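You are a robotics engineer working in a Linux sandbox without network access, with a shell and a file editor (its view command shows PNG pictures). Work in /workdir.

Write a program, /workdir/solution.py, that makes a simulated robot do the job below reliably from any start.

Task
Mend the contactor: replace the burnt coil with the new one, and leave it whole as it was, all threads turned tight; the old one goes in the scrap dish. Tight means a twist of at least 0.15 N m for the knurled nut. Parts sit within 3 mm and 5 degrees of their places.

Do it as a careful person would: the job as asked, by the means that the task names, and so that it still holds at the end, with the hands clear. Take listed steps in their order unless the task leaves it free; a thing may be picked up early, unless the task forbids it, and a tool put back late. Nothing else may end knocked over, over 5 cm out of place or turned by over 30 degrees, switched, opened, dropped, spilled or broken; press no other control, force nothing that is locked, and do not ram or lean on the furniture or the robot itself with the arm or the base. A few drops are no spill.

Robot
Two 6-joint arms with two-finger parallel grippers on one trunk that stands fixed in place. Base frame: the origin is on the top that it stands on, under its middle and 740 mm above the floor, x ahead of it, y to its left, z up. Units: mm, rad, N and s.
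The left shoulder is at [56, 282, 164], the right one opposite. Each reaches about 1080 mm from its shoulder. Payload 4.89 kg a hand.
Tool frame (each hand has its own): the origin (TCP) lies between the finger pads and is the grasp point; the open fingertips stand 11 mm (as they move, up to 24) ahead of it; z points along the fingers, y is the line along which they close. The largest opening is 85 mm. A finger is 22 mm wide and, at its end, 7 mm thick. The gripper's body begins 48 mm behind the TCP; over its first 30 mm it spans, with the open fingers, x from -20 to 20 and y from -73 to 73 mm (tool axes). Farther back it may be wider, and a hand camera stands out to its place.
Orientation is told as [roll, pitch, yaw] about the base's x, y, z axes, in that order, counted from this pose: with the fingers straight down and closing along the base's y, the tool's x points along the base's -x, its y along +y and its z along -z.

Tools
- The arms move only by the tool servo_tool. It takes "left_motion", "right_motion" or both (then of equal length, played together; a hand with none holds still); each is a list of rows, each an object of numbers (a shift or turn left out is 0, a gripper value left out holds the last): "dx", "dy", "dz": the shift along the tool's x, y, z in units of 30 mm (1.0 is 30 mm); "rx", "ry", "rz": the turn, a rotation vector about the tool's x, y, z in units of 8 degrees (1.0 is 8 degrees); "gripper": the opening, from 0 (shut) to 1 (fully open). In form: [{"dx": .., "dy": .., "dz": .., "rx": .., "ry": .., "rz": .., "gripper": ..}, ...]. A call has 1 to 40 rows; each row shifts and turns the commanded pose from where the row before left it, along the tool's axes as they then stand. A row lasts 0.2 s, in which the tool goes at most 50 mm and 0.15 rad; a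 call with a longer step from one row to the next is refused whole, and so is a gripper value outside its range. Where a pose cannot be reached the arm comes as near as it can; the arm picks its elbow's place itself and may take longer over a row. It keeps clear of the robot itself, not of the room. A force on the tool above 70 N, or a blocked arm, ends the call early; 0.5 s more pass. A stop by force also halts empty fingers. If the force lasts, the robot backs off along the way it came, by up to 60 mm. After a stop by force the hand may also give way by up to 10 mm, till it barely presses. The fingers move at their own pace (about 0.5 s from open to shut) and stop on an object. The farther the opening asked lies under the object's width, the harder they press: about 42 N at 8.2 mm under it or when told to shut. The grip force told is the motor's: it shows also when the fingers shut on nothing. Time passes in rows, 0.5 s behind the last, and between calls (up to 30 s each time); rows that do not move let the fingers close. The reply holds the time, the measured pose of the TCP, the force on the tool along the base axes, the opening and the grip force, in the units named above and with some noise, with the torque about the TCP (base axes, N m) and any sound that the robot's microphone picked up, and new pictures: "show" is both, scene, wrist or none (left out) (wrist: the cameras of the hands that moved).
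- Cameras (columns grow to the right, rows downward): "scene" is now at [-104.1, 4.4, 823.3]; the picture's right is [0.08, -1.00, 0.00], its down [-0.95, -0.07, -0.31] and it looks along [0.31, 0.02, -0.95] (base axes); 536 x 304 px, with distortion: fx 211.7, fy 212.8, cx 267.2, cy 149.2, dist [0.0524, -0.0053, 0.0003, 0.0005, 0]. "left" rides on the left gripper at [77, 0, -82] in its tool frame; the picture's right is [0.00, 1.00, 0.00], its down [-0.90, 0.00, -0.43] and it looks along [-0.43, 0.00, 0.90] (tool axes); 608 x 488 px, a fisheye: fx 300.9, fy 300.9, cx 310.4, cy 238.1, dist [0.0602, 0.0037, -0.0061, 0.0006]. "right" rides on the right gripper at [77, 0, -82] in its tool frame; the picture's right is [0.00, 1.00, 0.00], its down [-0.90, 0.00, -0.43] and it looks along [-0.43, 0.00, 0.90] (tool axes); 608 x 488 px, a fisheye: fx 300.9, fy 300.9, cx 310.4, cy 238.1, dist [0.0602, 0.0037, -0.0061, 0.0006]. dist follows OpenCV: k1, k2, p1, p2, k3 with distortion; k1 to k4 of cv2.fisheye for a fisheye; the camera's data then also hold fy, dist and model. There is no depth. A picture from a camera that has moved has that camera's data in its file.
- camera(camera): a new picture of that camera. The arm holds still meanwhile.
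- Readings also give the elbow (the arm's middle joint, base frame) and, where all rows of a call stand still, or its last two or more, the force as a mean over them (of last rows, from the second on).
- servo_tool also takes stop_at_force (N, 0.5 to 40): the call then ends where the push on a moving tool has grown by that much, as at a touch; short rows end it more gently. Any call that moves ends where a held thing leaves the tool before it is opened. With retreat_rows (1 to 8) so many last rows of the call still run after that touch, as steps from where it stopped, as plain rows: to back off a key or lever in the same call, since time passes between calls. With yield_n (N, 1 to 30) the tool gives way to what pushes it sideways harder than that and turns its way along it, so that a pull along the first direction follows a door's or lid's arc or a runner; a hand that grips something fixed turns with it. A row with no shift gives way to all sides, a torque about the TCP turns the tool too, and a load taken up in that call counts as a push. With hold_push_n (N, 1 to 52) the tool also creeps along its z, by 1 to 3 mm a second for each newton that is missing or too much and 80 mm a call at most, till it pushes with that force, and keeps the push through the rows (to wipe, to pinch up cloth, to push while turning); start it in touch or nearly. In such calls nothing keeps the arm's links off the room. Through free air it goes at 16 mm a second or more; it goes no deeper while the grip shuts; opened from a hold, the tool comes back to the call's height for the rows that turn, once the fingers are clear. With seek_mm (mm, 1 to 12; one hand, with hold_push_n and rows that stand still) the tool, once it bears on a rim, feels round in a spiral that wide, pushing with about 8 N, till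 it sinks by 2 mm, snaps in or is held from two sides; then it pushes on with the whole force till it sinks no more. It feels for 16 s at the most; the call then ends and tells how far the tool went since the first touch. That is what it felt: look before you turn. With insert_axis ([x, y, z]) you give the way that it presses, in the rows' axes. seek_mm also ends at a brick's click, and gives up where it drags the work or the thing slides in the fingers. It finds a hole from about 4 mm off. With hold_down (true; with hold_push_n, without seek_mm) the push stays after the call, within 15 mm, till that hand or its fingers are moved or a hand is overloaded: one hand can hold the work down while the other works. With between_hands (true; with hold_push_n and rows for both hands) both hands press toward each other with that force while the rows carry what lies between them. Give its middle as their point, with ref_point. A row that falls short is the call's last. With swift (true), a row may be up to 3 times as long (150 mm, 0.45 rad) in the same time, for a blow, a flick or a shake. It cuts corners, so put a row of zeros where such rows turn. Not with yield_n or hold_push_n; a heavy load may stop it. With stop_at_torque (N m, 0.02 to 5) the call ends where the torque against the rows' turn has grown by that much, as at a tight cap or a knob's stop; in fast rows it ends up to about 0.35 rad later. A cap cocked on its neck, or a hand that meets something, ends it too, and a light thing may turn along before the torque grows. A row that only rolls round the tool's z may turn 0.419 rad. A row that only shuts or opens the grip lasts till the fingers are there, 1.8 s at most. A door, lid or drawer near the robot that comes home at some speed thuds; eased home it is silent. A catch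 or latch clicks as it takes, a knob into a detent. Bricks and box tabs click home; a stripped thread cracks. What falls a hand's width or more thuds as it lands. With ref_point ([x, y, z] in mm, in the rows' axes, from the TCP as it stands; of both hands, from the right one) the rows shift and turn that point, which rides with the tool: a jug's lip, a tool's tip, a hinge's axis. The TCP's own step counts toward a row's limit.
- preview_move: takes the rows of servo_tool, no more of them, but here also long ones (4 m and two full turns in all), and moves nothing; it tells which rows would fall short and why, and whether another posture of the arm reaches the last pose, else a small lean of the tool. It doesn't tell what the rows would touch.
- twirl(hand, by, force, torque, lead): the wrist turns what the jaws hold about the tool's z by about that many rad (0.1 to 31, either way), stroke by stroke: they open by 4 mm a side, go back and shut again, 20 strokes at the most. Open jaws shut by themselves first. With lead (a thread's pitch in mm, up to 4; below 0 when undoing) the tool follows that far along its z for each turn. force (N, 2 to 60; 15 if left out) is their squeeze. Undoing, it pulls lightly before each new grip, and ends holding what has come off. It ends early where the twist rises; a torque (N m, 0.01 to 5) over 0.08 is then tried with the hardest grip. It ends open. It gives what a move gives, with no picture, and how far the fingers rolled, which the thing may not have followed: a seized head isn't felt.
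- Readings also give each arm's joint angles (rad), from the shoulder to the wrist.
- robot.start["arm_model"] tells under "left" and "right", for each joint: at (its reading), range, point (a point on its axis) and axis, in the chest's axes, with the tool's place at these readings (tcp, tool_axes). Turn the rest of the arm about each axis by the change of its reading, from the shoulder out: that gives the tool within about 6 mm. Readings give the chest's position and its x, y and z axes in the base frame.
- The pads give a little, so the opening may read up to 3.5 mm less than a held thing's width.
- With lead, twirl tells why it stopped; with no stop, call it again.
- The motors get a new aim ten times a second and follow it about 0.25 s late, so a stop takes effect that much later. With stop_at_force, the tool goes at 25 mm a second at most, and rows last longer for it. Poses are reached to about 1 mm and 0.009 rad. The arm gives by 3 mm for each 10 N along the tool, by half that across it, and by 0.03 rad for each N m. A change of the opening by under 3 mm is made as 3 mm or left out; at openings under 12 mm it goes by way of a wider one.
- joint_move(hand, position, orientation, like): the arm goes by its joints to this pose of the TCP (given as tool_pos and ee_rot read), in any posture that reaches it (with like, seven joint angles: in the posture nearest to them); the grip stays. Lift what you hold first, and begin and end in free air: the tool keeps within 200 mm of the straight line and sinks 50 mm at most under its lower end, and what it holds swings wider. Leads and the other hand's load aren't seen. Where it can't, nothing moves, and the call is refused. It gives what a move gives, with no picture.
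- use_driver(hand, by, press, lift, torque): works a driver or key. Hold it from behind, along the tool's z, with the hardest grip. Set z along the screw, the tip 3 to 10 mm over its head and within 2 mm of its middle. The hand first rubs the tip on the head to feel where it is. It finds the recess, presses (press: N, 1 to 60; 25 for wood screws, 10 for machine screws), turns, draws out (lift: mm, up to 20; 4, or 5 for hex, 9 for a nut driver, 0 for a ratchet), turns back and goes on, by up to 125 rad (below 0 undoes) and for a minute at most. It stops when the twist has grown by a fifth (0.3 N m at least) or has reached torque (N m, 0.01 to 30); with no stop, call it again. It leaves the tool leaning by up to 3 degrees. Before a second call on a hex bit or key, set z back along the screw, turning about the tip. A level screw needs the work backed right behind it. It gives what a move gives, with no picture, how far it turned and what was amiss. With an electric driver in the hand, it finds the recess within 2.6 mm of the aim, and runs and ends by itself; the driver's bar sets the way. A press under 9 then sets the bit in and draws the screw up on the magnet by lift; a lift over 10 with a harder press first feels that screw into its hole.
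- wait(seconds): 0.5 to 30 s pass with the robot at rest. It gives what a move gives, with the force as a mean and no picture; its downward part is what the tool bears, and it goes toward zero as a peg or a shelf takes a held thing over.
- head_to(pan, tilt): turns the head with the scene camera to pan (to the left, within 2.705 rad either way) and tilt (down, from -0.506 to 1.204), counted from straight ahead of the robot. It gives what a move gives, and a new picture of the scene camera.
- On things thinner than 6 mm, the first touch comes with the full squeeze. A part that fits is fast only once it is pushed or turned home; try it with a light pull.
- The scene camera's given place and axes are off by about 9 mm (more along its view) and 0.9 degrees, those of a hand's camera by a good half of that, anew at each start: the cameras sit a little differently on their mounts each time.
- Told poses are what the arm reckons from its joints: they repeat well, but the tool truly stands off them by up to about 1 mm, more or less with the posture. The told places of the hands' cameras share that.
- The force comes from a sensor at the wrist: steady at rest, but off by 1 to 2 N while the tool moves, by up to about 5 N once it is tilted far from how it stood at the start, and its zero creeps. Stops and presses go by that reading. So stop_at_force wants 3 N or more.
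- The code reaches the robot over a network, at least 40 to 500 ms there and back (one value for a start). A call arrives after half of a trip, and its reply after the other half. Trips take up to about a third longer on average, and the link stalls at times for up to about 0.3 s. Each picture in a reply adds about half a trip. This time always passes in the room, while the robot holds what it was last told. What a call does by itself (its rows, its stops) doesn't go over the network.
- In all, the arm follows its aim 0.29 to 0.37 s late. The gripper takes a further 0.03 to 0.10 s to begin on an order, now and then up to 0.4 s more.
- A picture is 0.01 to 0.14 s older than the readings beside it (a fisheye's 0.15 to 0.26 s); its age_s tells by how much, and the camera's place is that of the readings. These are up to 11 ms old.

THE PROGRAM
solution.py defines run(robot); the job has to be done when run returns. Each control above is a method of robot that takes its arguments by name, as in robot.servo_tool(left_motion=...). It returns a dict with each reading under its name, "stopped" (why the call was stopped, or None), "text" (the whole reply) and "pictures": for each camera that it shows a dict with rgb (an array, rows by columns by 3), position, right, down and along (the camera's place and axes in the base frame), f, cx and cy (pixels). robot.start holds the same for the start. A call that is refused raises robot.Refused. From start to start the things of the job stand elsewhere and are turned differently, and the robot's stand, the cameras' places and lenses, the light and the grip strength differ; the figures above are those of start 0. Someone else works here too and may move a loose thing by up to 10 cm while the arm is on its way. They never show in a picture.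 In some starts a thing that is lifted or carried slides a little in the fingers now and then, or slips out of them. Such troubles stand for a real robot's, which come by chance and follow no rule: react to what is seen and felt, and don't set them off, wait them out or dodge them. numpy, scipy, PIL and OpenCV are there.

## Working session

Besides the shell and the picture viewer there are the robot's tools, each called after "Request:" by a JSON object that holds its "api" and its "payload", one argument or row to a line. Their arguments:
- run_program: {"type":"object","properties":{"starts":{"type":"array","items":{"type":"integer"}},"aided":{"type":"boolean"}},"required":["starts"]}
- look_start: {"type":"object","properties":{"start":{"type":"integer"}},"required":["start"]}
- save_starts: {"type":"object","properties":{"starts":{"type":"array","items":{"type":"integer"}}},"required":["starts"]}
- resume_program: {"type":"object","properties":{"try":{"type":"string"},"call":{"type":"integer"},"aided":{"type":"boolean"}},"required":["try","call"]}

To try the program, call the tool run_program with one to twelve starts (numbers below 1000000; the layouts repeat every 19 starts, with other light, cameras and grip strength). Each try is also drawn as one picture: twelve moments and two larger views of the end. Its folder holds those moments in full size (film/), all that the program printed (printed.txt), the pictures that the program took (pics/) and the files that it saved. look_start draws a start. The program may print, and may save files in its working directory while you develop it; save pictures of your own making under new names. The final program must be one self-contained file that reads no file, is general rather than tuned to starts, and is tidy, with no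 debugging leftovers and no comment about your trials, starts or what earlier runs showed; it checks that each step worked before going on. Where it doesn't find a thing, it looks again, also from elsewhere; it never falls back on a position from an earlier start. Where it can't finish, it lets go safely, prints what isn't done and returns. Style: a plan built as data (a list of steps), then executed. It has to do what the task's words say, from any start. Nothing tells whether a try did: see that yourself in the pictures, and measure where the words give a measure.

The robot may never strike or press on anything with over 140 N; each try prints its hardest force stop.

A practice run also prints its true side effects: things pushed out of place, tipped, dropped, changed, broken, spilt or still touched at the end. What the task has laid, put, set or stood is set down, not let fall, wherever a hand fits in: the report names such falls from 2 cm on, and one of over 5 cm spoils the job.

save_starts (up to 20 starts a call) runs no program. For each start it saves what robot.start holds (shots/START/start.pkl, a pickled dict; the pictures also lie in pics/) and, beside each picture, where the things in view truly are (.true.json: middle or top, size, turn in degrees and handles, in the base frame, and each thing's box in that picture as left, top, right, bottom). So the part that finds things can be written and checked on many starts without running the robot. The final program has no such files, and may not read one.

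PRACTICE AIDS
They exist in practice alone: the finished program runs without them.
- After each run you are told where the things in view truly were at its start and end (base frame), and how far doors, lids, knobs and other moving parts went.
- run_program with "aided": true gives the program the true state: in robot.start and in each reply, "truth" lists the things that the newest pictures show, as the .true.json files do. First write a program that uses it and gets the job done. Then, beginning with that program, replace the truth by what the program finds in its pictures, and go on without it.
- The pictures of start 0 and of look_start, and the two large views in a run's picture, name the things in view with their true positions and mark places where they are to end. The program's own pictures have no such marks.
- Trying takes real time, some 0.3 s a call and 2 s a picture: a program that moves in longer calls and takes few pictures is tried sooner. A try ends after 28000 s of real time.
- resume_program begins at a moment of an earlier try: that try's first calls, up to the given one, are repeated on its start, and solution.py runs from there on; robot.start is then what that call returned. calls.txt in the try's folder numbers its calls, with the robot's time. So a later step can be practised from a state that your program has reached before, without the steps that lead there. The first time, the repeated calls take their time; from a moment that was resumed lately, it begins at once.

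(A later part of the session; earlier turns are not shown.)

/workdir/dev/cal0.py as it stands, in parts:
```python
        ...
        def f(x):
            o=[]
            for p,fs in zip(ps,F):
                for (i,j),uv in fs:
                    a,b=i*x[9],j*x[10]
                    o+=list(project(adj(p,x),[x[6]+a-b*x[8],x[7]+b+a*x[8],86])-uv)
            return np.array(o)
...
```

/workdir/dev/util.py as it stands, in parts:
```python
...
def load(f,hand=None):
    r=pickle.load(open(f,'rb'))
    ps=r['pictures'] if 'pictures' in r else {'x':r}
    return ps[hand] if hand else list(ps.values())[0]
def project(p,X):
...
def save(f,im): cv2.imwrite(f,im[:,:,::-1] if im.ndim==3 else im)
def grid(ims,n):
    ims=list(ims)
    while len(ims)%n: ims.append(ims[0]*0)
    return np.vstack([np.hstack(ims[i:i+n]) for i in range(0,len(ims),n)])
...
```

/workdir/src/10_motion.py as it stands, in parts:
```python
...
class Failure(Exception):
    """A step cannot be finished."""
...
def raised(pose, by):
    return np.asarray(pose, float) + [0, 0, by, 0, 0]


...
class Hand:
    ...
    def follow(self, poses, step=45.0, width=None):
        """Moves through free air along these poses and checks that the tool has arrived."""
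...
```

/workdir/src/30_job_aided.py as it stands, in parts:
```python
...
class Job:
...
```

Request:
{"api": "run_program", "payload": {
  "starts": [0,2,6,7,8,9,10,11,13,14,15,18],
  "aided": true
}}

```text
start 0: the program ran to its end; ended at 645 s after 269 calls; force stops 0; side effects: none; picture: runs/014_start0/film.png
truly, at the start (base frame, mm): new coil middle [278.0, -18.0, 14.0], turned 99.0 degrees; contactor cover middle [160.0, 40.0, 55.0], turned -90.0 degrees; knurled nut middle [129.0, 59.0, 95.0], turned -90.0 degrees; knurled nut middle [191.0, 21.0, 95.0], turned -90.0 degrees; con scrap top [130.0, -149.0, 4.0], turned 156.0 degrees; contactor leaflet middle [434.0, 31.0, 133.0], turned -85.0 degrees
truly, at the end (base frame, mm): contactor cover middle [160.0, 40.0, 55.0], turned -91.0 degrees; knurled nut middle [129.0, 59.0, 95.0], turned -26.0 degrees; knurled nut middle [191.0, 21.0, 95.0], turned -22.0 degrees; burnt coil middle [129.0, -150.0, 18.0], turned -90.0 degrees; con scrap top [130.0, -149.0, 4.0], turned 156.0 degrees; contactor leaflet middle [434.0, 31.0, 133.0], turned -85.0 degrees; scrap dish middle [130.0, -149.0, 14.0], turned 156.0 degrees
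120.4 SLID carried near nut [-0.8 -0.8 25.3] -> [ 0.2  1.1 25.6] 23.5
DONE

start 2: the program ran to its end; ended at 240 s after 99 calls; force stops 0; side effects: con armature is still touched; picture: runs/014_start2/film.png
truly, at the start (base frame, mm): new coil middle [66.0, 117.0, 14.0], turned -18.0 degrees; contactor cover middle [160.0, 40.0, 55.0], turned -90.0 degrees; knurled nut middle [129.0, 59.0, 95.0], turned -90.0 degrees; knurled nut middle [191.0, 21.0, 95.0], turned -90.0 degrees; con scrap top [105.0, -154.0, 4.0], turned -46.0 degrees; contactor leaflet middle [373.0, 161.0, 133.0], turned -99.0 degrees
truly, at the end (base frame, mm): new coil middle [66.0, 117.0, 14.0], turned -18.0 degrees; armature middle [241.0, 300.0, 93.0], turned -90.0 degrees; contactor cover middle [141.0, 200.0, 31.0], turned -90.0 degrees; knurled nut middle [200.0, -80.0, 9.0], turned -11.0 degrees; knurled nut middle [241.0, 240.0, 9.0], turned -17.0 degrees; burnt coil middle [160.0, 40.0, 30.0], turned -90.0 degrees; con scrap top [105.0, -154.0, 4.0], turned -46.0 degrees; contactor leaflet middle [373.0, 161.0, 133.0], turned -99.0 degrees
240.2 FAIL the arm did not get to [239.8 300.4  47.1  -0.    0. ] (None)

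start 6: the program ran to its end; ended at 350 s after 188 calls; force stops 0; side effects: none; picture: runs/014_start6/film.png
truly, at the start (base frame, mm): new coil middle [133.0, 45.0, 14.0], turned -22.0 degrees; contactor cover middle [260.0, 90.0, 55.0], turned -90.0 degrees; knurled nut middle [229.0, 109.0, 95.0], turned -90.0 degrees; knurled nut middle [291.0, 71.0, 95.0], turned -90.0 degrees; con scrap top [287.0, -64.0, 4.0], turned -15.0 degrees; contactor leaflet middle [532.0, 45.0, 133.0], turned -98.0 degrees; scrap dish middle [287.0, -64.0, 14.0], turned -15.0 degrees
truly, at the end (base frame, mm): new coil middle [260.0, 90.0, 30.0], turned -90.0 degrees; armature middle [261.0, 90.0, 56.0], turned -90.0 degrees; contactor cover middle [296.0, 297.0, 28.0], turned -93.0 degrees; knurled nut middle [121.0, 150.0, 9.0], turned -22.0 degrees; knurled nut middle [380.0, 190.0, 9.0], turned -23.0 degrees; burnt coil middle [287.0, -64.0, 18.0], turned -90.0 degrees; con scrap top [287.0, -64.0, 4.0], turned -15.0 degrees; contactor leaflet middle [532.0, 45.0, 133.0], turned -98.0 degrees; scrap dish middle [287.0, -64.0, 14.0], turned -15.0 degrees
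113.0 SLID carried near nut [-0.7  0.  25.9] -> [-0.1  0.1 23.9] 21.9
189.1 SLID gripped far nut [-0.   0.  26.7] -> [ 0.3 -0.6 24.8] 21.9
345.7 LOST cover fit stopped in row 5 (le [261. 171. 184.  -0.  -0.]
349.8 LIES [([296.0, 297.0, 28.0], 90)]

start 7: the program ran to its end; ended at 602 s after 287 calls; force stops 0; side effects: none; picture: runs/014_start7/film.png
truly, at the start (base frame, mm): new coil middle [87.0, -13.0, 14.0], turned 83.0 degrees; contactor cover middle [210.0, 40.0, 55.0], turned -90.0 degrees; knurled nut middle [179.0, 59.0, 95.0], turned -90.0 degrees; knurled nut middle [241.0, 21.0, 95.0], turned -90.0 degrees; con scrap top [257.0, -219.0, 4.0], turned -99.0 degrees; contactor leaflet middle [489.0, 83.0, 133.0], turned -96.0 degrees
truly, at the end (base frame, mm): contactor cover middle [211.0, 40.0, 55.0], turned -90.0 degrees; knurled nut middle [179.0, 59.0, 95.0], turned -24.0 degrees; knurled nut middle [241.0, 21.0, 95.0], turned -45.0 degrees; burnt coil middle [258.0, -219.0, 18.0], turned -180.0 degrees; con scrap top [257.0, -219.0, 4.0], turned -99.0 degrees; contactor leaflet middle [489.0, 83.0, 133.0], turned -96.0 degrees; scrap dish middle [257.0, -219.0, 14.0], turned -99.0 degrees
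DONE

start 8: the program ran to its end; ended at 596 s after 269 calls; force stops 0; side effects: none; picture: runs/014_start8/film.png
truly, at the start (base frame, mm): new coil middle [150.0, -71.0, 14.0], turned -57.0 degrees; contactor cover middle [310.0, 90.0, 55.0], turned -90.0 degrees; knurled nut middle [279.0, 109.0, 95.0], turned -90.0 degrees; knurled nut middle [341.0, 71.0, 95.0], turned -90.0 degrees; con scrap top [338.0, -129.0, 4.0], turned -152.0 degrees; contactor leaflet middle [569.0, 111.0, 133.0], turned -88.0 degrees; scrap dish middle [338.0, -129.0, 14.0], turned -152.0 degrees
truly, at the end (base frame, mm): contactor cover middle [310.0, 90.0, 55.0], turned -90.0 degrees; knurled nut middle [279.0, 109.0, 95.0], turned -31.0 degrees; knurled nut middle [341.0, 71.0, 95.0], turned -66.0 degrees; burnt coil middle [338.0, -129.0, 18.0], turned -90.0 degrees; con scrap top [338.0, -129.0, 4.0], turned -152.0 degrees; contactor leaflet middle [569.0, 111.0, 133.0], turned -88.0 degrees; scrap dish middle [338.0, -129.0, 14.0], turned -152.0 degrees
216.4 SLID lifted cover [ 0.3  0.2 47.8] -> [ 0.  -0.7 76.8] 56.0
331.6 SLID in armature [ 0.6  0.5 32.6] -> [ 0.5  0.1 29.6] 39.6
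DONE

start 9: the program ran to its end; ended at 655 s after 289 calls; force stops 0; side effects: none; picture: runs/014_start9/film.png
truly, at the start (base frame, mm): new coil middle [83.0, 65.0, 14.0], turned -10.0 degrees; contactor cover middle [210.0, 40.0, 55.0], turned -90.0 degrees; knurled nut middle [179.0, 59.0, 95.0], turned -90.0 degrees; knurled nut middle [241.0, 21.0, 95.0], turned -90.0 degrees; con scrap top [243.0, -193.0, 4.0], turned -76.0 degrees; contactor leaflet middle [480.0, 33.0, 133.0], turned -92.0 degrees
truly, at the end (base frame, mm): contactor cover middle [210.0, 40.0, 55.0], turned -90.0 degrees; knurled nut middle [179.0, 59.0, 95.0], turned -32.0 degrees; knurled nut middle [241.0, 21.0, 95.0], turned -39.0 degrees; burnt coil middle [244.0, -193.0, 18.0], turned -90.0 degrees; con scrap top [243.0, -193.0, 4.0], turned -76.0 degrees; contactor leaflet middle [480.0, 33.0, 133.0], turned -92.0 degrees; scrap dish middle [243.0, -193.0, 14.0], turned -76.0 degrees
198.2 SLID lifted far nut [ 0.2 -0.2 26.2] -> [ 0.4 -0.2 22.8] 22.0
296.8 MOVED new coil [83. 65.  0.] 80 -> [ 96. 158.   0.] 75 tcp [86. 80. 66.]
DONE

start 10: the program ran to its end; ended at 121 s after 43 calls; force stops 1, the hardest at 85 N; side effects: con nut0 is still touched; picture: runs/014_start10/film.png
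truly, at the start (base frame, mm): new coil middle [176.0, 99.0, 14.0], turned 176.0 degrees; contactor cover middle [260.0, 40.0, 55.0], turned -90.0 degrees; knurled nut middle [229.0, 59.0, 95.0], turned -90.0 degrees; knurled nut middle [291.0, 21.0, 95.0], turned -90.0 degrees; con scrap top [307.0, -140.0, 4.0], turned -94.0 degrees; contactor leaflet middle [535.0, 35.0, 133.0], turned -94.0 degrees; scrap dish middle [307.0, -140.0, 14.0], turned -94.0 degrees
truly, at the end (base frame, mm): new coil middle [176.0, 99.0, 14.0], turned 176.0 degrees; contactor cover middle [260.0, 40.0, 55.0], turned -90.0 degrees; knurled nut middle [159.0, -80.0, 37.0], turned -23.0 degrees; knurled nut middle [291.0, 21.0, 95.0], turned -90.0 degrees; con scrap top [307.0, -140.0, 4.0], turned -94.0 degrees; scrap dish middle [307.0, -140.0, 14.0], turned -94.0 degrees; contactor leaflet middle [535.0, 35.0, 133.0], turned -94.0 degrees
118.0 SLID carried near nut [ 0.1 -0.2 27.3] -> [ 0.3  0.5 -7.7] 22.1
120.7 FAIL the arm did not get to [160.1 -79.8  -1.7  -0.    0. ] (stopped in row 3 (left hand): the force on the tool passed its limit at 85 N (the readings are from after the stop); the commanded pose is now the measured one)

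start 11: the program ran to its end; ended at 675 s after 287 calls; force stops 0; side effects: none; picture: runs/014_start11/film.png
truly, at the start (base frame, mm): new coil middle [102.0, -66.0, 14.0], turned 42.0 degrees; contactor cover middle [260.0, 90.0, 55.0], turned -90.0 degrees; knurled nut middle [229.0, 109.0, 95.0], turned -90.0 degrees; knurled nut middle [291.0, 71.0, 95.0], turned -90.0 degrees; con scrap top [332.0, -58.0, 4.0], turned -77.0 degrees; contactor leaflet middle [537.0, 16.0, 133.0], turned -91.0 degrees; scrap dish middle [332.0, -58.0, 14.0], turned -77.0 degrees
truly, at the end (base frame, mm): contactor cover middle [260.0, 89.0, 55.0], turned -90.0 degrees; knurled nut middle [229.0, 109.0, 95.0], turned -31.0 degrees; knurled nut middle [291.0, 71.0, 95.0], turned -36.0 degrees; burnt coil middle [332.0, -60.0, 18.0], turned -90.0 degrees; con scrap top [332.0, -58.0, 4.0], turned -77.0 degrees; scrap dish middle [332.0, -58.0, 14.0], turned -77.0 degrees; contactor leaflet middle [537.0, 16.0, 133.0], turned -91.0 degrees
120.8 SLID carried near nut [-0.7 -0.6 26.4] -> [ 0.7  0.9 25.7] 22.3
DONE

start 13: the program ran to its end; ended at 637 s after 269 calls; force stops 0; side effects: none; picture: runs/014_start13/film.png
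truly, at the start (base frame, mm): new coil middle [165.0, -71.0, 14.0], turned -59.0 degrees; contactor cover middle [260.0, 90.0, 55.0], turned -90.0 degrees; knurled nut middle [229.0, 109.0, 95.0], turned -90.0 degrees; knurled nut middle [291.0, 71.0, 95.0], turned -90.0 degrees; con scrap top [304.0, -123.0, 4.0], turned 15.0 degrees; contactor leaflet middle [547.0, 142.0, 133.0], turned -88.0 degrees; scrap dish middle [304.0, -123.0, 14.0], turned 15.0 degrees
truly, at the end (base frame, mm): contactor cover middle [260.0, 90.0, 55.0], turned -90.0 degrees; knurled nut middle [229.0, 109.0, 95.0], turned -27.0 degrees; knurled nut middle [291.0, 71.0, 95.0], turned -34.0 degrees; burnt coil middle [304.0, -123.0, 18.0], turned -90.0 degrees; con scrap top [304.0, -123.0, 4.0], turned 15.0 degrees; scrap dish middle [304.0, -123.0, 14.0], turned 15.0 degrees; contactor leaflet middle [547.0, 142.0, 133.0], turned -88.0 degrees
DONE

start 14: the program ran to its end; ended at 618 s after 288 calls; force stops 0; side effects: none; picture: runs/014_start14/film.png
truly, at the start (base frame, mm): new coil middle [130.0, 24.0, 14.0], turned 46.0 degrees; contactor cover middle [310.0, 140.0, 55.0], turned -90.0 degrees; knurled nut middle [279.0, 159.0, 95.0], turned -90.0 degrees; knurled nut middle [341.0, 121.0, 95.0], turned -90.0 degrees; con scrap top [371.0, -70.0, 4.0], turned -135.0 degrees; contactor leaflet middle [593.0, 164.0, 133.0], turned -86.0 degrees; scrap dish middle [371.0, -70.0, 14.0], turned -135.0 degrees
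truly, at the end (base frame, mm): contactor cover middle [310.0, 140.0, 55.0], turned -90.0 degrees; knurled nut middle [279.0, 159.0, 95.0], turned -56.0 degrees; knurled nut middle [341.0, 121.0, 95.0], turned -61.0 degrees; burnt coil middle [371.0, -70.0, 18.0], turned -90.0 degrees; con scrap top [371.0, -70.0, 4.0], turned -135.0 degrees; contactor leaflet middle [593.0, 164.0, 133.0], turned -86.0 degrees; scrap dish middle [371.0, -70.0, 14.0], turned -135.0 degrees
DONE

start 15: the program ran to its end; ended at 239 s after 99 calls; force stops 0; side effects: con armature is still touched; picture: runs/014_start15/film.png
truly, at the start (base frame, mm): new coil middle [4.0, 91.0, 14.0], turned 45.0 degrees; contactor cover middle [160.0, 90.0, 55.0], turned -90.0 degrees; knurled nut middle [129.0, 109.0, 95.0], turned -90.0 degrees; knurled nut middle [191.0, 71.0, 95.0], turned -90.0 degrees; con scrap top [169.0, -136.0, 4.0], turned 6.0 degrees; contactor leaflet middle [418.0, 76.0, 133.0], turned -90.0 degrees; scrap dish middle [169.0, -136.0, 14.0], turned 6.0 degrees
truly, at the end (base frame, mm): new coil middle [4.0, 91.0, 14.0], turned 45.0 degrees; armature middle [100.0, 211.0, 49.0], turned -90.0 degrees; contactor cover middle [200.0, 230.0, 31.0], turned -90.0 degrees; knurled nut middle [260.0, -11.0, 9.0], turned -21.0 degrees; knurled nut middle [320.0, 390.0, 9.0], turned -22.0 degrees; burnt coil middle [160.0, 90.0, 30.0], turned -90.0 degrees; con scrap top [169.0, -136.0, 4.0], turned 6.0 degrees; contactor leaflet middle [418.0, 76.0, 133.0], turned -90.0 degrees; scrap dish middle [169.0, -136.0, 14.0], turned 6.0 degrees
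239.4 FAIL the arm did not get to [ 99.7 210.5  45.9  -0.    0. ] (None)

start 18: the program ran to its end; ended at 682 s after 269 calls; force stops 0; side effects: none; picture: runs/014_start18/film.png
truly, at the start (base frame, mm): new coil middle [66.0, 158.0, 14.0], turned -40.0 degrees; contactor cover middle [210.0, 140.0, 55.0], turned -90.0 degrees; knurled nut middle [179.0, 159.0, 95.0], turned -90.0 degrees; knurled nut middle [241.0, 121.0, 95.0], turned -90.0 degrees; con scrap top [184.0, -65.0, 4.0], turned -64.0 degrees; contactor leaflet middle [497.0, 101.0, 133.0], turned -87.0 degrees; scrap dish middle [184.0, -65.0, 14.0], turned -64.0 degrees
truly, at the end (base frame, mm): contactor cover middle [210.0, 140.0, 55.0], turned -91.0 degrees; knurled nut middle [179.0, 159.0, 95.0], turned -28.0 degrees; knurled nut middle [241.0, 121.0, 95.0], turned -62.0 degrees; burnt coil middle [182.0, -65.0, 18.0], turned -91.0 degrees; con scrap top [184.0, -65.0, 4.0], turned -64.0 degrees; contactor leaflet middle [497.0, 101.0, 133.0], turned -87.0 degrees; scrap dish middle [184.0, -65.0, 14.0], turned -64.0 degrees
DONE
```

```bash
cd /workdir; for s in 6 8 9 10; do echo == $s; grep -E "hold|LOST|set |fit " runs/014_start$s/log.txt | cut -c1-120; done; grep -A28 " text " runs/014_start2/log.txt | cut -c1-300 | head -8;  grep -A28 " text " runs/014_start15/log.txt | cut -c1-300 | head -8
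```

```text
== 6
105.2 hold gripped near nut [-0.5  0.2 26.3] 0 21.9 38.1 [-0.1  0.3 -0.2]
106.8 hold lifted near nut [-0.7  0.  25.9] 0 21.9 37.3 [ 0.1  0.2 -0.2]
113.0 hold carried near nut [-0.1  0.1 23.9] 0 21.9 37.6 [ 0.  -0.2  0.7]
115.9 set near nut True 0.4
189.1 hold gripped far nut [ 0.3 -0.6 24.8] 1 21.9 37.7 [ 0.4  0.  -0.1]
190.8 hold lifted far nut [-0.2  0.  25. ] 1 21.9 36.9 [ 0.   0.3 -0.4]
196.5 hold carried far nut [ 0.7  0.2 24.1] 0 21.9 38.1 [0.3 0.4 0.6]
199.4 set far nut True 0.6
212.7 hold gripped cover [-0.  0. 47.] 0 55.9 37.6 [0.  0.2 0.7]
216.8 hold lifted cover [ 0.1  0.6 46.8] 0 55.9 37.6 [ 0.4  0.1 -1.5]
220.1 hold carried cover [-0.2  0.7 46.9] 0 55.9 37.7 [ 0.2  0.5 -0.8]
223.2 set cover True 0.3
236.1 hold gripped armature [ 0.6  0.7 32.6] 0 39.6 37.6 [0.3 0.2 0.6]
239.7 hold lifted armature [ 0.3  0.8 32.9] 1 39.6 37.8 [-0.3 -0.1 -1.5]
243.3 hold carried armature [ 0.1 -0.1 32.3] 0 39.6 36.7 [ 0.4  0.2 -1. ]
246.4 set armature True 0.1
259.3 hold gripped burnt coil [ 0.1 -0.2 33.2] 0 38.1 37.6 [0.  0.4 0.5]
263.8 hold lifted burnt coil [-0.1  0.  33.3] 0 38.1 37.8 [ 0.  -0.1 -1.1]
267.9 hold carried burnt coil [-0.2  0.4 33.3] 0 38.1 37.6 [ 0.1  0.1 -0.1]
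271.1 set burnt coil True -0.2
273.7 step fit new coil
284.3 hold gripped new coil [ 1.  -0.3 33.3] 0 38.1 37.7 [ 0.  -0.1  0.4]
285.7 hold lifted new coil [ 1.1 -0.5 32.9] 0 38.1 38.0 [ 0.3  0.2 -1.6]
289.6 hold over new coil [ 1.3  0.1 32.9] 0 38.1 37.8 [-0.1 -0.4 -0.4]
294.2 hold entry new coil [ 0.5 -0.1 33.5] 0 38.1 38.1 [ 0.3 -0.3 -0.4]
300.5 fit new coil True [ 0.6   0.06 -0.2  -0.    0.  ] [ 0.4 -0.3  0.8]
300.5 hold in new coil [ 1.1 -0.2 33.3] 0 38.1 37.5 [ 0.4 -0.3  0.8]
303.6 step fit armature
314.4 hold gripped armature [-0.5  0.9 33.4] 0 39.6 37.5 [0.1 0.3 0.6]
315.8 hold lifted armature [-0.5  0.8 33.7] 0 39.6 37.4 [ 0.1  0.  -1.5]
319.1 hold over armature [-0.  -0.1 33. ] 0 39.6 37.8 [-0.1 -0.1 -0.7]
323.4 hold entry armature [ 0.   0.1 33.8] 0 39.6 37.8 [ 0.2 -0.3 -0.5]
329.0 fit armature True [ 0.67 -0.53 -0.5  -0.    0.  ] [ 0.4 -0.1  1.1]
329.0 hold in armature [-0.3  0.7 33.3] 0 39.6 37.3 [ 0.4 -0.1  1.1]
331.9 step fit cover
342.6 hold gripped cover [ 0.7  0.1 47.1] 0 55.9 37.4 [-0.5  0.4  1.1]
344.0 hold lifted cover [ 1.1 -0.  46.7] 0 55.9 37.4 [ 0.1  0.  -2. ]
345.7 LOST cover fit stopped in row 5 (le [261. 171. 184.  -0.  -0.]
== 8
103.6 hold gripped near nut [-0.1 -0.3 26.6] 0 22.0 34.7 [ 0.6 -0.2 -0.8]
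105.3 hold lifted near nut [-0.5  0.1 26.1] 0 22.0 34.7 [ 0.5  0.2 -0.4]
111.6 hold carried near nut [-0.5 -0.4 26.6] 0 22.0 34.9 [0.  0.3 0.8]
114.7 set near nut True -0.4
188.1 hold gripped far nut [ 0.1 -0.1 26.4] 0 22.0 34.8 [ 0.3  0.2 -0.3]
189.8 hold lifted far nut [-0.   0.  26.6] 0 22.0 34.6 [-0.1 -0.4 -0.7]
195.6 hold carried far nut [-0.3  0.2 27. ] 0 22.0 34.6 [-0.2 -0.2  1.2]
198.9 set far nut True -0.1
212.2 hold gripped cover [ 0.3  0.2 47.8] 0 56.0 34.4 [1.  0.4 1.6]
216.4 hold lifted cover [ 0.  -0.7 76.8] 0 56.0 34.7 [ 0.4 -0.6 -1.7]
220.3 hold carried cover [ 1.2 -0.2 76.5] 0 56.0 34.9 [-0.1  0.3 -0.5]
223.6 set cover True 0.0
236.8 hold gripped armature [ 0.1 -0.  32.4] 0 39.6 34.6 [0.3 0.8 1.1]
240.4 hold lifted armature [ 0.7 -0.4 32.6] 0 39.6 34.7 [ 0.4 -0.3 -1.7]
244.5 hold carried armature [ 0.6  0.2 31.7] 0 39.6 34.6 [-0.3 -0.3 -1. ]
247.6 set armature True 0.7
261.9 hold gripped burnt coil [ 0.1  0.4 33.2] 0 38.0 34.8 [0.3 0.4 1.1]
266.5 hold lifted burnt coil [-0.2  0.2 33. ] 0 38.0 34.6 [ 0.   0.  -0.7]
271.0 hold carried burnt coil [-0.5 -0.1 32.8] 0 38.0 34.4 [ 0.1 -0.2 -0.4]
274.1 set burnt coil True 0.4
276.8 step fit new coil
286.1 hold gripped new coil [ 0.3 -0.1 32.7] 0 38.0 35.0 [ 0.2 -0.4  0. ]
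287.6 hold lifted new coil [ 0.2 -0.2 32.8] 0 38.0 35.1 [ 0.3  0.  -0.1]
290.9 hold over new coil [ 0.1  0.4 32.9] 0 38.0 35.0 [-0.2  0.5 -0.1]
295.5 hold entry new coil [-0.4  0.6 32.2] 0 38.0 34.8 [ 0.  -0.1 -0.2]
302.3 fit new coil True [ 0.16 -0.2   0.6  -0.    0.  ] [ 0.4 -0.1  0.8]
302.3 hold in new coil [-0.2 -0.2 32.8] 0 38.0 34.5 [ 0.4 -0.1  0.8]
305.4 step fit armature
316.6 hold gripped armature [ 0.2  0.4 32.4] 0 39.6 34.5 [-0.3 -0.4  0.4]
318.0 hold lifted armature [ 0.1  0.4 32.5] 0 39.6 34.2 [ 0.2 -0.5 -1.8]
321.5 hold over armature [ 0.   0.3 32.4] 0 39.6 35.2 [-0.1 -0.1 -0.5]
326.0 hold entry armature [ 0.6  0.5 32.6] 0 39.6 34.4 [-0.6 -0.7 -0.2]
331.6 fit armature False [-0.1   0.43 -3.    0.    0.  ] [-0.6  0.1  0. ]
331.6 hold in armature [ 0.5  0.1 29.6] 0 39.6 34.3 [-0.6  0.1  0. ]
334.5 step fit cover
345.3 hold gripped cover [-0.2 -0.3 46.9] 0 56.0 34.7 [ 0.2 -0.3  0.7]
346.8 hold lifted cover [-0.2 -0.2 47.1] 0 56.0 34.4 [-0.1 -0.1 -1.7]
349.7 hold over cover [ 0.1 -0.6 47.6] 0 56.0 34.5 [-0.3 -0.6 -1.1]
353.7 hold entry cover [ 0.6 -0.3 47. ] 0 56.0 34.9 [ 0.3  0.  -1.2]
363.0 fit cover True [-0.15 -0.3  -0.   -0.    0.  ] [0.4 0.  0.4]
363.0 hold in cover [ 0.4 -0.  47. ] 0 56.0 35.1 [0.4 0.  0.4]
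375.8 hold gripped near nut [ 0.   0.4 26.6] 0 22.0 34.9 [0.7 0.  0.9]
377.2 hold lifted near nut [-0.3  0.2 26.7] 0 22.0 35.0 [ 0.2 -0.1 -0.4]
379.9 hold over near nut [ 0.1  0.4 27. ] 0 22.0 34.8 [-0.2  0.2  0.3]
384.0 hold entry near nut [-0.2  0.4 26.9] 0 22.0 34.9 [ 0.1 -0.1  0.9]
390.1 fit near nut True [-0.2  0.3  4.5 -0.   0. ] [0.4 0.4 0.9]
390.1 hold in near nut [-0.4  0.1 26.4] 0 22.0 35.1 [0.4 0.4 0.9]
486.4 hold gripped far nut [-0.3  0.2 26.5] 0 22.0 35.1 [-0.2  0.4  0.4]
487.9 hold lifted far nut [-0.5 -0.  26.5] 0 22.0 34.8 [ 0.  -0.1  0.3]
491.0 hold over far nut [-0.1  0.1 27. ] 0 22.0 34.9 [-0.3  0.6  0.9]
495.2 hold entry far nut [-0.1 -0.  26.8] 0 22.0 34.6 [-0.2  0.4  0.3]
501.3 fit far nut True [ 0.1   0.05  4.6  -0.    0.  ] [ 0.2 -0.4  0.9]
501.3 hold in far nut [ 0.  -0.  26.4] 0 22.0 34.4 [ 0.2 -0.4  0.9]
== 9
108.8 hold gripped near nut [-0.2  0.1 26. ] 0 22.5 39.7 [ 0.6 -0.7  0.1]
110.8 hold lifted near nut [ 0.2 -0.1 25.9] 0 22.5 39.4 [ 0.9 -0.2  0. ]
116.7 hold carried near nut [-0.4 -0.1 26.2] 0 22.5 39.6 [ 0.7 -0.4  0.6]
120.3 set near nut True -0.2
196.3 hold gripped far nut [ 0.2 -0.2 26.2] 0 22.0 39.7 [ 0.7 -0.8  0.6]
198.2 hold lifted far nut [ 0.4 -0.2 22.8] 0 22.0 40.0 [ 0.3 -0.7 -0.2]
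203.8 hold carried far nut [ 0.6 -0.2 22.4] 0 22.0 39.7 [ 0.2 -0.5  0.6]
207.1 set far nut True 1.6
222.1 hold gripped cover [-0.5  0.3 47.4] 0 56.0 39.0 [0.6 0.  0.7]
226.7 hold lifted cover [-0.3 -0.  47.5] 0 56.0 40.1 [ 0.3 -0.6 -1.1]
230.2 hold carried cover [-0.7 -0.3 46.8] 0 56.0 40.3 [ 0.3 -0.8 -1.1]
233.7 set cover True 0.7
248.4 hold gripped armature [ 0.   0.  33.5] 0 39.5 39.2 [ 1.1 -0.7  0.8]
252.3 hold lifted armature [-0.3 -0.3 33.1] 0 39.5 39.9 [ 0.6 -0.6 -1.5]
256.2 hold carried armature [ 0.3  0.6 33.6] 0 39.5 39.5 [ 0.9 -1.2 -0.2]
259.8 set armature True -0.4
274.7 hold gripped burnt coil [ 0.1 -0.  33.3] 0 38.0 39.5 [ 0.9 -0.8  0.8]
279.5 hold lifted burnt coil [ 0.1 -0.3 32.8] 0 38.0 39.2 [ 0.  -0.4 -0.7]
285.0 hold carried burnt coil [ 0.  -0.5 33.8] 0 38.0 39.7 [ 0.5  0.1 -0.2]
288.6 set burnt coil True -0.4
291.7 step fit new coil
309.1 hold gripped new coil [-0.2 -0.3 33.7] 0 34.0 39.5 [ 0.8 -0.5  0.6]
310.8 hold lifted new coil [-0.2 -0.6 33.2] 0 34.0 40.3 [ 0.5 -1.1 -0.5]
316.1 hold carried new coil [-0.2  0.5 33.9] 0 34.0 39.7 [ 1.1 -0.5 -0.2]
319.7 set new coil True -0.2
336.9 hold gripped new coil [ 0.2  0.1 32.6] 0 38.0 39.6 [ 0.9 -0.2  0.4]
338.6 hold lifted new coil [-0.2 -0.2 32.5] 0 38.0 39.9 [ 0.9 -0.5 -0.5]
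342.2 hold over new coil [-0.3 -0.4 33.2] 0 38.0 39.8 [ 0.7 -1.1 -0.5]
347.6 hold entry new coil [-0.1 -0.1 32.9] 0 38.0 39.0 [ 0.4 -0.5 -0.4]
354.8 fit new coil True [ 0.17 -0.23 -0.4  -0.    0.  ] [ 0.8 -0.9  1.3]
354.8 hold in new coil [ 0.   0.2 32.5] 0 38.0 39.3 [ 0.8 -0.9  1.3]
358.4 step fit armature
370.6 hold gripped armature [-0.1  0.4 33.1] 0 39.5 39.8 [ 0.7 -0.2  0.5]
372.5 hold lifted armature [-0.2  0.4 33. ] 0 39.5 39.6 [ 0.3  0.  -1.5]
376.0 hold over armature [-0.6 -0.4 33.1] 0 39.5 39.2 [ 0.5 -0.2 -0.7]
381.1 hold entry armature [-0.4 -0.1 33.1] 0 39.5 39.5 [ 0.2 -1.  -0.6]
387.5 fit armature True [ 0.3  -0.43  0.1  -0.    0.  ] [ 2.  -0.3  0.5]
387.5 hold in armature [-0.1 -0.6 33.2] 0 39.5 39.6 [ 2.  -0.3  0.5]
391.0 step fit cover
403.1 hold gripped cover [ 1.4 -0.4 47.1] 0 56.0 39.7 [-0.2 -0.7  1.7]
404.8 hold lifted cover [ 1.  -0.3 47.1] 0 56.0 39.2 [ 0.7 -0.7 -1.2]
408.0 hold over cover [ 1.  -0.6 47.1] 0 56.0 39.7 [ 0.8 -0.7 -0.8]
412.6 hold entry cover [ 0.5 -0.6 47.6] 0 56.0 39.4 [ 0.2 -0.5 -0.4]
422.5 fit cover True [ 0.6 -0.8 -0.4 -0.   0. ] [-0.2  0.4  4.6]
422.5 hold in cover [ 1.1  0.3 47.2] 0 56.0 39.5 [-0.2  0.4  4.6]
437.3 hold gripped near nut [-0.1 -0.  26.8] 0 22.5 39.7 [ 0.1 -0.1  0.6]
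439.0 hold lifted near nut [-0.5 -0.3 26.8] 0 22.5 39.4 [ 0.6 -0.7 -0.1]
442.4 hold over near nut [-0.5 -0.3 26.5] 0 22.5 39.8 [ 0.4 -0.2  0.5]
447.1 hold entry near nut [ 0.3  0.2 26.6] 0 22.5 39.9 [0.5 0.1 0. ]
453.2 fit near nut True [ 0.4  -0.05 13.8   0.    0.  ] [ 0.1 -0.7  0.8]
453.2 hold in near nut [-0.3  0.3 27.4] 0 22.5 39.4 [ 0.1 -0.7  0.8]
550.5 hold gripped far nut [-0.   0.1 26.5] 0 22.0 39.6 [ 0.3 -0.6  0.8]
552.3 hold lifted far nut [-0.  -0.3 26.3] 0 22.0 39.4 [ 0.9 -0.7  0. ]
555.5 hold over far nut [-0.1 -0.4 26.4] 0 22.0 39.3 [ 0.2 -0.6  0.5]
560.1 hold entry far nut [-0.1 -0.3 26.1] 0 22.0 39.8 [ 0.5 -0.2  0.4]
567.0 fit far nut True [-0.15 -0.2   5.1  -0.    0.  ] [ 0.8 -0.8  1. ]
567.0 hold in far nut [-0.3 -0.1 26.2] 0 22.0 39.4 [ 0.8 -0.8  1. ]
== 10
109.5 hold gripped near nut [ 0.1 -0.3 26.3] 0 22.1 37.2 [ 0.5  0.3 -0.3]
111.6 hold lifted near nut [ 0.1 -0.2 27.3] 0 22.1 37.3 [ 0.4  0.  -0.6]
118.0 hold carried near nut [ 0.3  0.5 -7.7] 2 22.1 27.0 [0.3 0.4 0.1]
239.2 text time_s: 239.2
left_tool_pos: [240.7, 300.2, 108.5]
left_ee_rot: [0.002, 0.001, -0.001]
left_wrist_force: [0.0, -0.1, -0.4]
left_torque: [0.02, -0.01, 0.02]
left_width: 39.7
left_finger_force: 39.6
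left_joint angles: [-0.077, -0.801, 0.0, 2.655, 1.852, 1.573, -0.079]
238.6 text time_s: 238.6
left_tool_pos: [100.2, 210.8, 63.3]
left_ee_rot: [0.002, -0.001, 0.0]
left_wrist_force: [0.4, 1.0, -1.8]
left_torque: [-0.15, 0.06, -0.01]
left_width: 39.7
left_finger_force: 31.7
left_joint angles: [0.702, -0.738, 0.0, 2.766, 2.028, 1.573, 0.702]
```

```bash
cd /workdir; cat dev/cal0.py; python - <<'E'
import sys; sys.path.insert(0,'dev')
from util import *
import glob,pickle
r=pickle.load(open('runs/014_start6/v003_cal0.pkl','rb')); print(r.keys(), r['state'].keys()); print(r['truth'][0])
fs=sorted(glob.glob('runs/014_start6/v*.pkl')); print([f.split('/')[-1][1:-4] for f in fs])
save('tmp/a.png',grid([load(f)['rgb'][::-1,::-1] for f in fs[:9]],3))
E
```

```text
import sys; sys.path.insert(0,'dev')
from util import *
from scipy.optimize import least_squares
from scipy.spatial.transform import Rotation as Rot
def adj(p,x):
    M=np.array([p['right'],p['down'],p['along']]); q=dict(p)
    q['position']=p['position']+x[:3]@M; M2=Rot.from_rotvec(x[3:6]).as_matrix().T@M
    q['right'],q['down'],q['along']=M2; return q
def feats(p,C):
    res=4; im=top(p,C,86,100,100,res).astype(np.float32)
    o=(im[...,0]-im[...,2])/(im.sum(2)+30); m=(o>0.15).astype(np.uint8); m[:140]=0; m[260:]=0; m[:,:140]=0;m[:,260:]=0
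    ys,xs=np.nonzero(m); c=np.array([xs.mean(),ys.mean()]); 
    to=lambda c:np.array([C[0]-((c[1]+.5)/res-50),C[1]-((c[0]+.5)/res-50),86])
    out=[((0,0),project(p,to(c)))]
    g=im.mean(2); yy,xx=np.mgrid[-26:27,-26:27]/res; r=np.hypot(xx,yy)
    T=(1-np.exp(-((r-4.1)/.5)**2)).astype(np.float32)
    S=cv2.matchTemplate(g,T,cv2.TM_CCOEFF_NORMED,mask=((r>3.2)&(r<6)).astype(np.float32))
    for i in(-1,1):
        for j in(-1,0,1):
            e=np.round(c+[-j*15*res,-i*16*res]).astype(int)-26
            W=S[e[1]-14:e[1]+15,e[0]-14:e[0]+15]; k=np.unravel_index(np.nanargmax(W),W.shape)
            if W[k]>.55: out.append(((i,j),project(p,to(e+26+np.array(k[::-1])-14))))
    return out
if __name__=='__main__':
    ps=[load(f'runs/007_start12/c{i}.pkl') for i in range(4)]+[load(f'runs/004_start12/c{i}.pkl') for i in range(5)]
    C=np.array([310,90.]); x=np.r_[np.zeros(6),310,90,0,16,15]
    for it in range(3):
        F=[feats(adj(p,x),C) for p in ps]
        def f(x):
            o=[]
            for p,fs in zip(ps,F):
                for (i,j),uv in fs:
                    a,b=i*x[9],j*x[10]
                    o+=list(project(adj(p,x),[x[6]+a-b*x[8],x[7]+b+a*x[8],86])-uv)
            return np.array(o)
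        s=least_squares(f,x,loss='soft_l1',f_scale=.5,x_scale='jac'); x=s.x; print(np.round(x,4),s.fun.std(),[len(k) for k in F])
    np.save('tmp/cal12.npy',x)
    def v(f,c,z,w=100):
        im=top(adj(load(f),x),c,z,w,w,600/w).copy(); im=(255*(im/255.)**.7).astype(np.uint8)
        for k in range(-w//2,w//2+1,10):
            t=int((k+w/2)*600/w); cv2.line(im,(t,0),(t,599),(255,255,0) if k else (255,0,0),1); cv2.line(im,(0,t),(599,t),(255,255,0) if k else (255,0,0),1)
        return im
    C=x[6:8]
    save('tmp/b.png',grid([v('runs/007_start12/c0.pkl',C,86),v('runs/007_start12/a0.pkl',C,74,60),v('runs/008_start12/ad1.pkl',[199.4,39.4],36,60),v('runs/009_start12/k1.pkl',[296,229],28,60),v('runs/008_start12/e0.pkl',C,4,140),v('runs/008_start12/bd.pkl',[311,-115],28,180)],3))
dict_keys(['stopped', 'text', 'taken', 'truth', 'pictures', 'state', 'tag']) dict_keys(['stopped', 'text', 'time_s', 'left_tool_pos', 'left_ee_rot', 'left_wrist_force', 'left_mean force', 'left_torque', 'left_width', 'left_finger_force', 'left_joint angles', 'left_elbow', 'right_tool_pos', 'right_ee_rot', 'right_wrist_force', 'right_mean force', 'right_torque', 'right_width', 'right_finger_force', 'right_joint angles', 'right_elbow', "left joints allow a turn about the tool's z of", 'chest position', 'chest axes', 'head pan, tilt'])
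{'name': 'new coil', 'centre': [133.0, 45.0, 14.0], 'size': [38.0, 46.0, 28.0], 'yaw': -22.0, 'tilt': 0, 'foot_top_z': [0.0, 28.0]}
['001_survey0', '002_survey1', '003_cal0', '004_cal1', '005_cal2', '006_cal3', '007_cal4', '008_cal5', '009_cal6', '010_find_near_nut', '011_gripped_near_nut', '012_lifted_near_nut', '013_carried_near_nut', '014_parked_near_nut', '015_find_far_nut', '016_gripped_far_nut', '017_lifted_far_nut', '018_carried_far_nut', '019_parked_far_nut', '020_find_cover', '021_gripped_cover', '022_lifted_cover', '023_carried_cover', '024_parked_cover', '025_find_armature', '026_gripped_armature', '027_lifted_armature', '028_carried_armature', '029_parked_armature', '030_find_burnt_coil', '031_gripped_burnt_coil', '032_lifted_burnt_coil', '033_dish', '034_dish', '035_carried_burnt_coil', '036_parked_burnt_coil', '037_find_new_coil', '038_gripped_new_coil', '039_lifted_new_coil', '040_over_new_coil', '041_entry_new_coil', '042_in_new_coil', '043_seated_new_coil', '044_find_armature', '045_gripped_armature', '046_lifted_armature', '047_over_armature', '048_entry_armature', '049_in_armature', '050_seated_armature', '051_find_cover', '052_gripped_cover', '053_lifted_cover', '054_lost', '055_lost2']
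```

View /workdir/tmp/a.png

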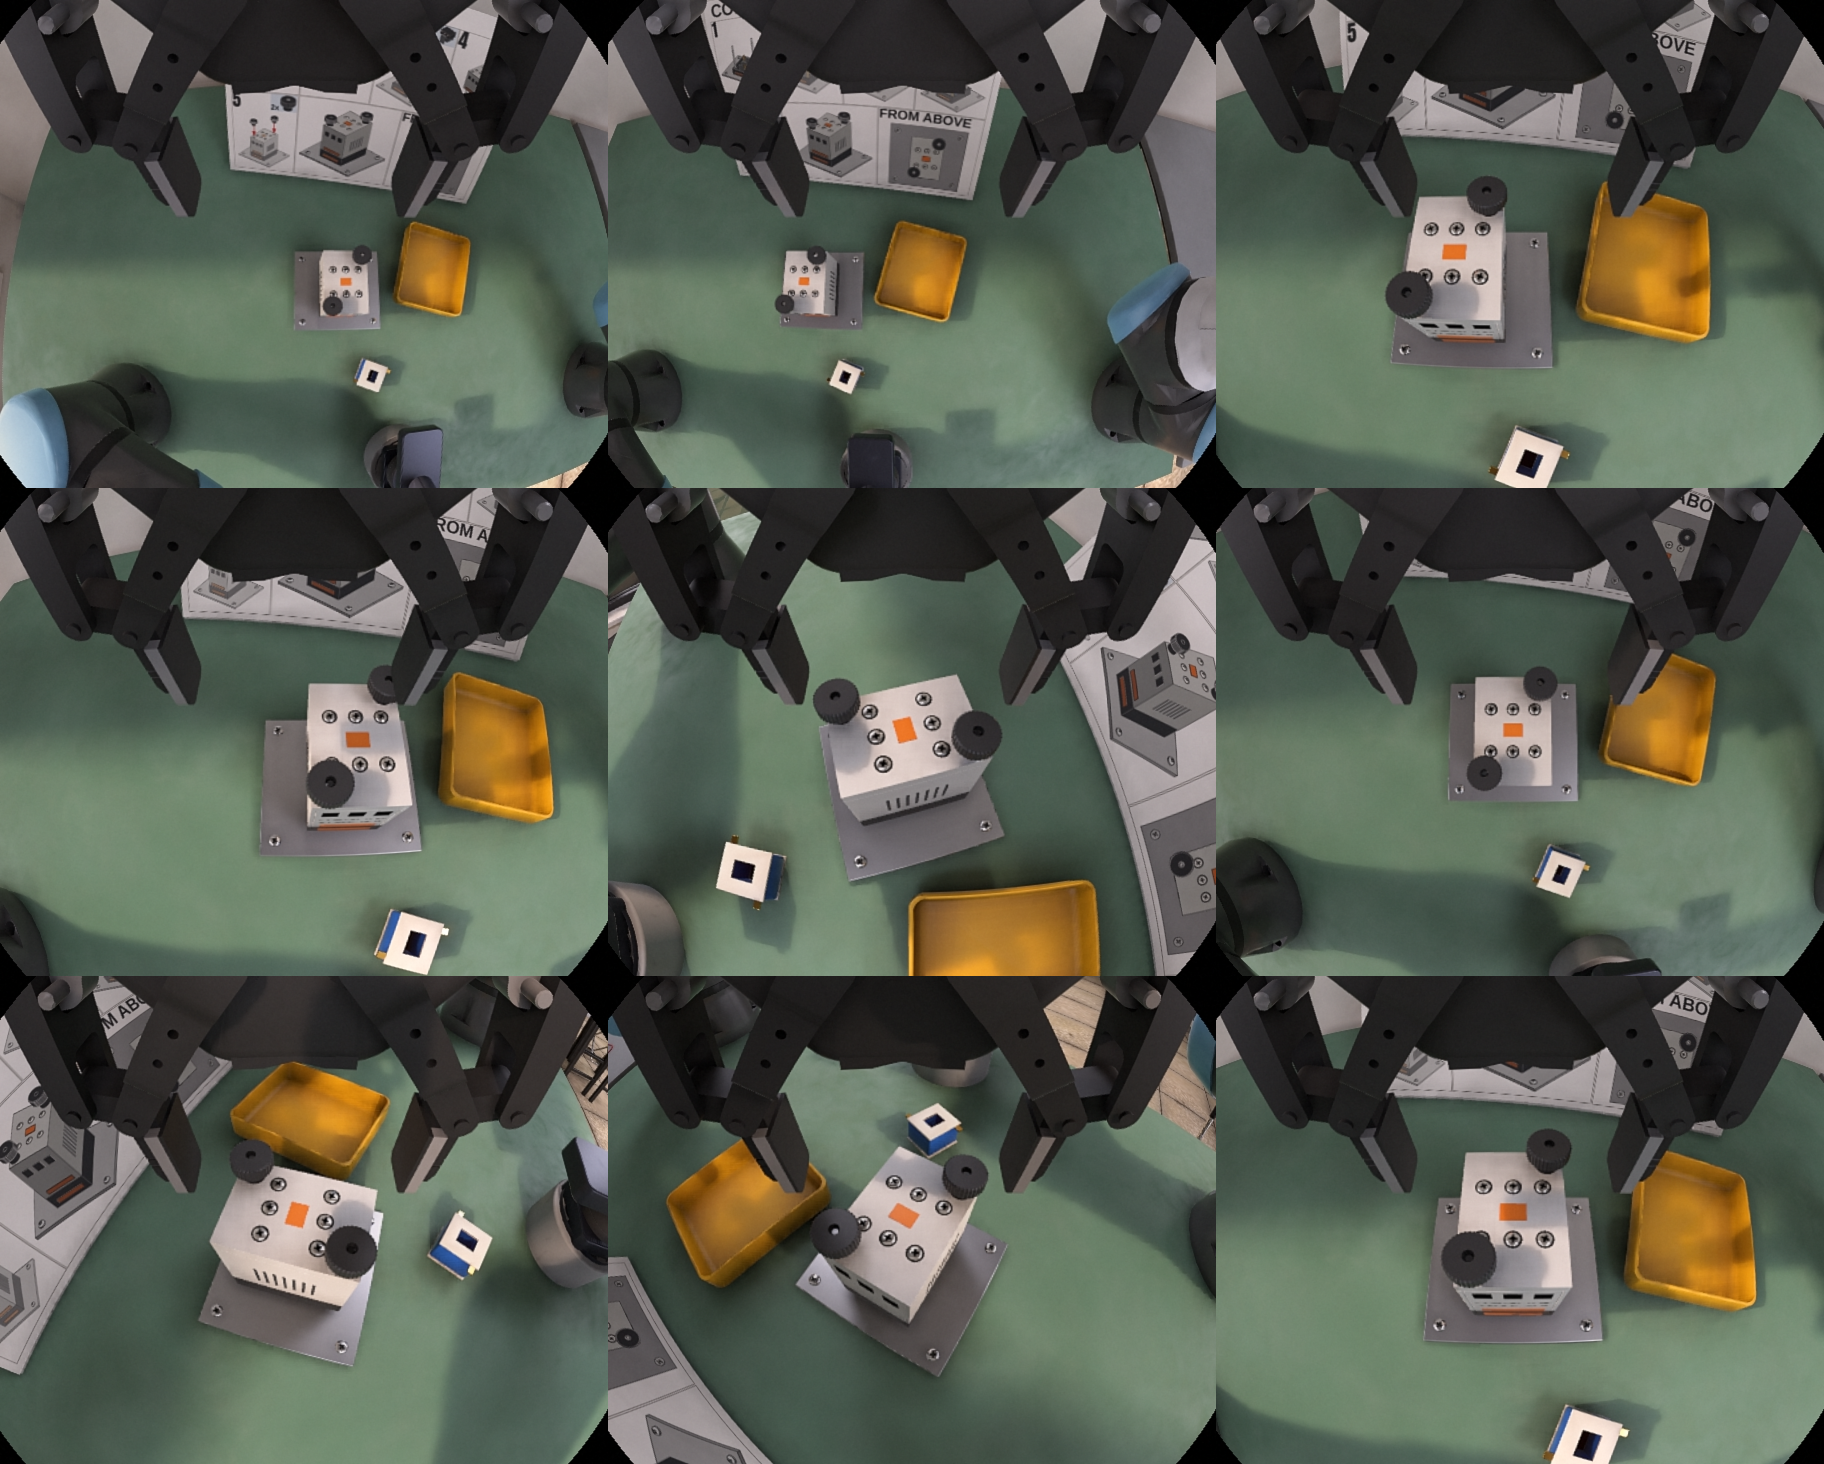

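```bash
cd /workdir; cat > dev/show.py <<'E'

def show(job):
    hand, idle, robot = job.hand, job.idle, job.robot
    back = hand.aim.copy()
    hand.follow([np.r_[back[:2], 400, back[3:]], [330, 70, 430, 1.57, 0], [330, 70, 430, 1.57, 1.0]])
    if not hasattr(job, 'there'):
        idle.follow([[330, -250, 420, 1.57, 0], [330, -120, 420, 1.57, -1.1]]); job.there = 1
    for i, (x, y, z, yaw, pitch) in enumerate([(330, 0, 425, 1.57, -1.1), (370, 0, 425, 1.9, -1.1), (290, 0, 425, 1.25, -1.1), (330, -10, 470, 1.57, -0.7)]):
        idle.follow([[x, y, z, yaw, pitch]])
        r = robot.camera(camera='right'); r['state'] = {k: v for k, v in idle.reply.items() if k not in ('pictures', 'truth')}; r['hold'] = hand.hold
        pickle.dump(r, open(f's_{hand.part.name.replace(" ", "_")}_{i}.pkl', 'wb'))
    idle.follow([[330, -200, 450, 1.57, -0.7], [330, -400, 450, 1.57, -0.7]])
    hand.follow([[330, 70, 430, 1.57, 0], np.r_[back[:2], 400, back[3:]], back])
    idle.aim = idle.aim

_lift = Job.lift
def lift(self, by):
    _lift(self, by)
    if self.hand.part.name != 'far nut':
        if self.hand.part.name == 'new coil': self.hand.follow([raised(self.hand.aim, 120)])
        show(self)
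        if self.hand.part.name == 'new coil': raise Failure('end')
Job.lift = lift
E
cat src/10_motion.py src/30_job_aided.py dev/show.py > solution.py
```

```text
(no output)
```

Request:
{"api": "run_program", "payload": {
  "starts": [14],
  "aided": true
}}

```text
start 14: the program ran to its end; ended at 418 s after 191 calls; force stops 0; side effects: con coil is still touched; picture: runs/015_start14/film.png
truly, at the start (base frame, mm): new coil middle [130.0, 24.0, 14.0], turned 46.0 degrees; contactor cover middle [310.0, 140.0, 55.0], turned -90.0 degrees; knurled nut middle [279.0, 159.0, 95.0], turned -90.0 degrees; knurled nut middle [341.0, 121.0, 95.0], turned -90.0 degrees; con scrap top [371.0, -70.0, 4.0], turned -135.0 degrees; contactor leaflet middle [593.0, 164.0, 133.0], turned -86.0 degrees; scrap dish middle [371.0, -70.0, 14.0], turned -135.0 degrees
truly, at the end (base frame, mm): new coil middle [130.0, 25.0, 149.0], turned 46.0 degrees; armature middle [191.0, -81.0, 18.0], turned -90.0 degrees; contactor cover middle [309.0, 280.0, 31.0], turned -90.0 degrees; knurled nut middle [170.0, 140.0, 9.0], turned -45.0 degrees; knurled nut middle [249.0, 1.0, 9.0], turned -45.0 degrees; burnt coil middle [372.0, -70.0, 18.0], turned -90.0 degrees; con scrap top [371.0, -70.0, 4.0], turned -135.0 degrees; scrap dish middle [371.0, -70.0, 14.0], turned -135.0 degrees
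418.2 FAIL end
```

```bash
cd /workdir; python - <<'E'
import sys; sys.path.insert(0,'dev')
from util import *
import glob,pickle
from scipy.spatial.transform import Rotation as R
ims=[]
for n,h in [('near_nut',50),('cover',130),('armature',85),('burnt_coil',75),('new_coil',75)]:
    for i in range(4):
        r=pickle.load(open(f'runs/015_start14/s_{n}_{i}.pkl','rb')); p=r['pictures']['right']; s=r['state']
        A=R.from_euler('xyz',s['left_ee_rot']).as_matrix()@np.diag([-1,1,-1.])
        c=np.array(s['left_tool_pos'])+A@(r['hold'][:3,3]-[0,0,10])
        u,v=project(p,c).astype(int)
        im=cv2.copyMakeBorder(p['rgb'],200,200,200,200,0)[v+200-h:v+200+h,u+200-h:u+200+h]
        ims.append((255*(cv2.resize(im,(400,400),interpolation=cv2.INTER_CUBIC)/255.)**.6).astype(np.uint8))
save('tmp/a.png',grid(ims,4))
E
```

```text
(no output)
```

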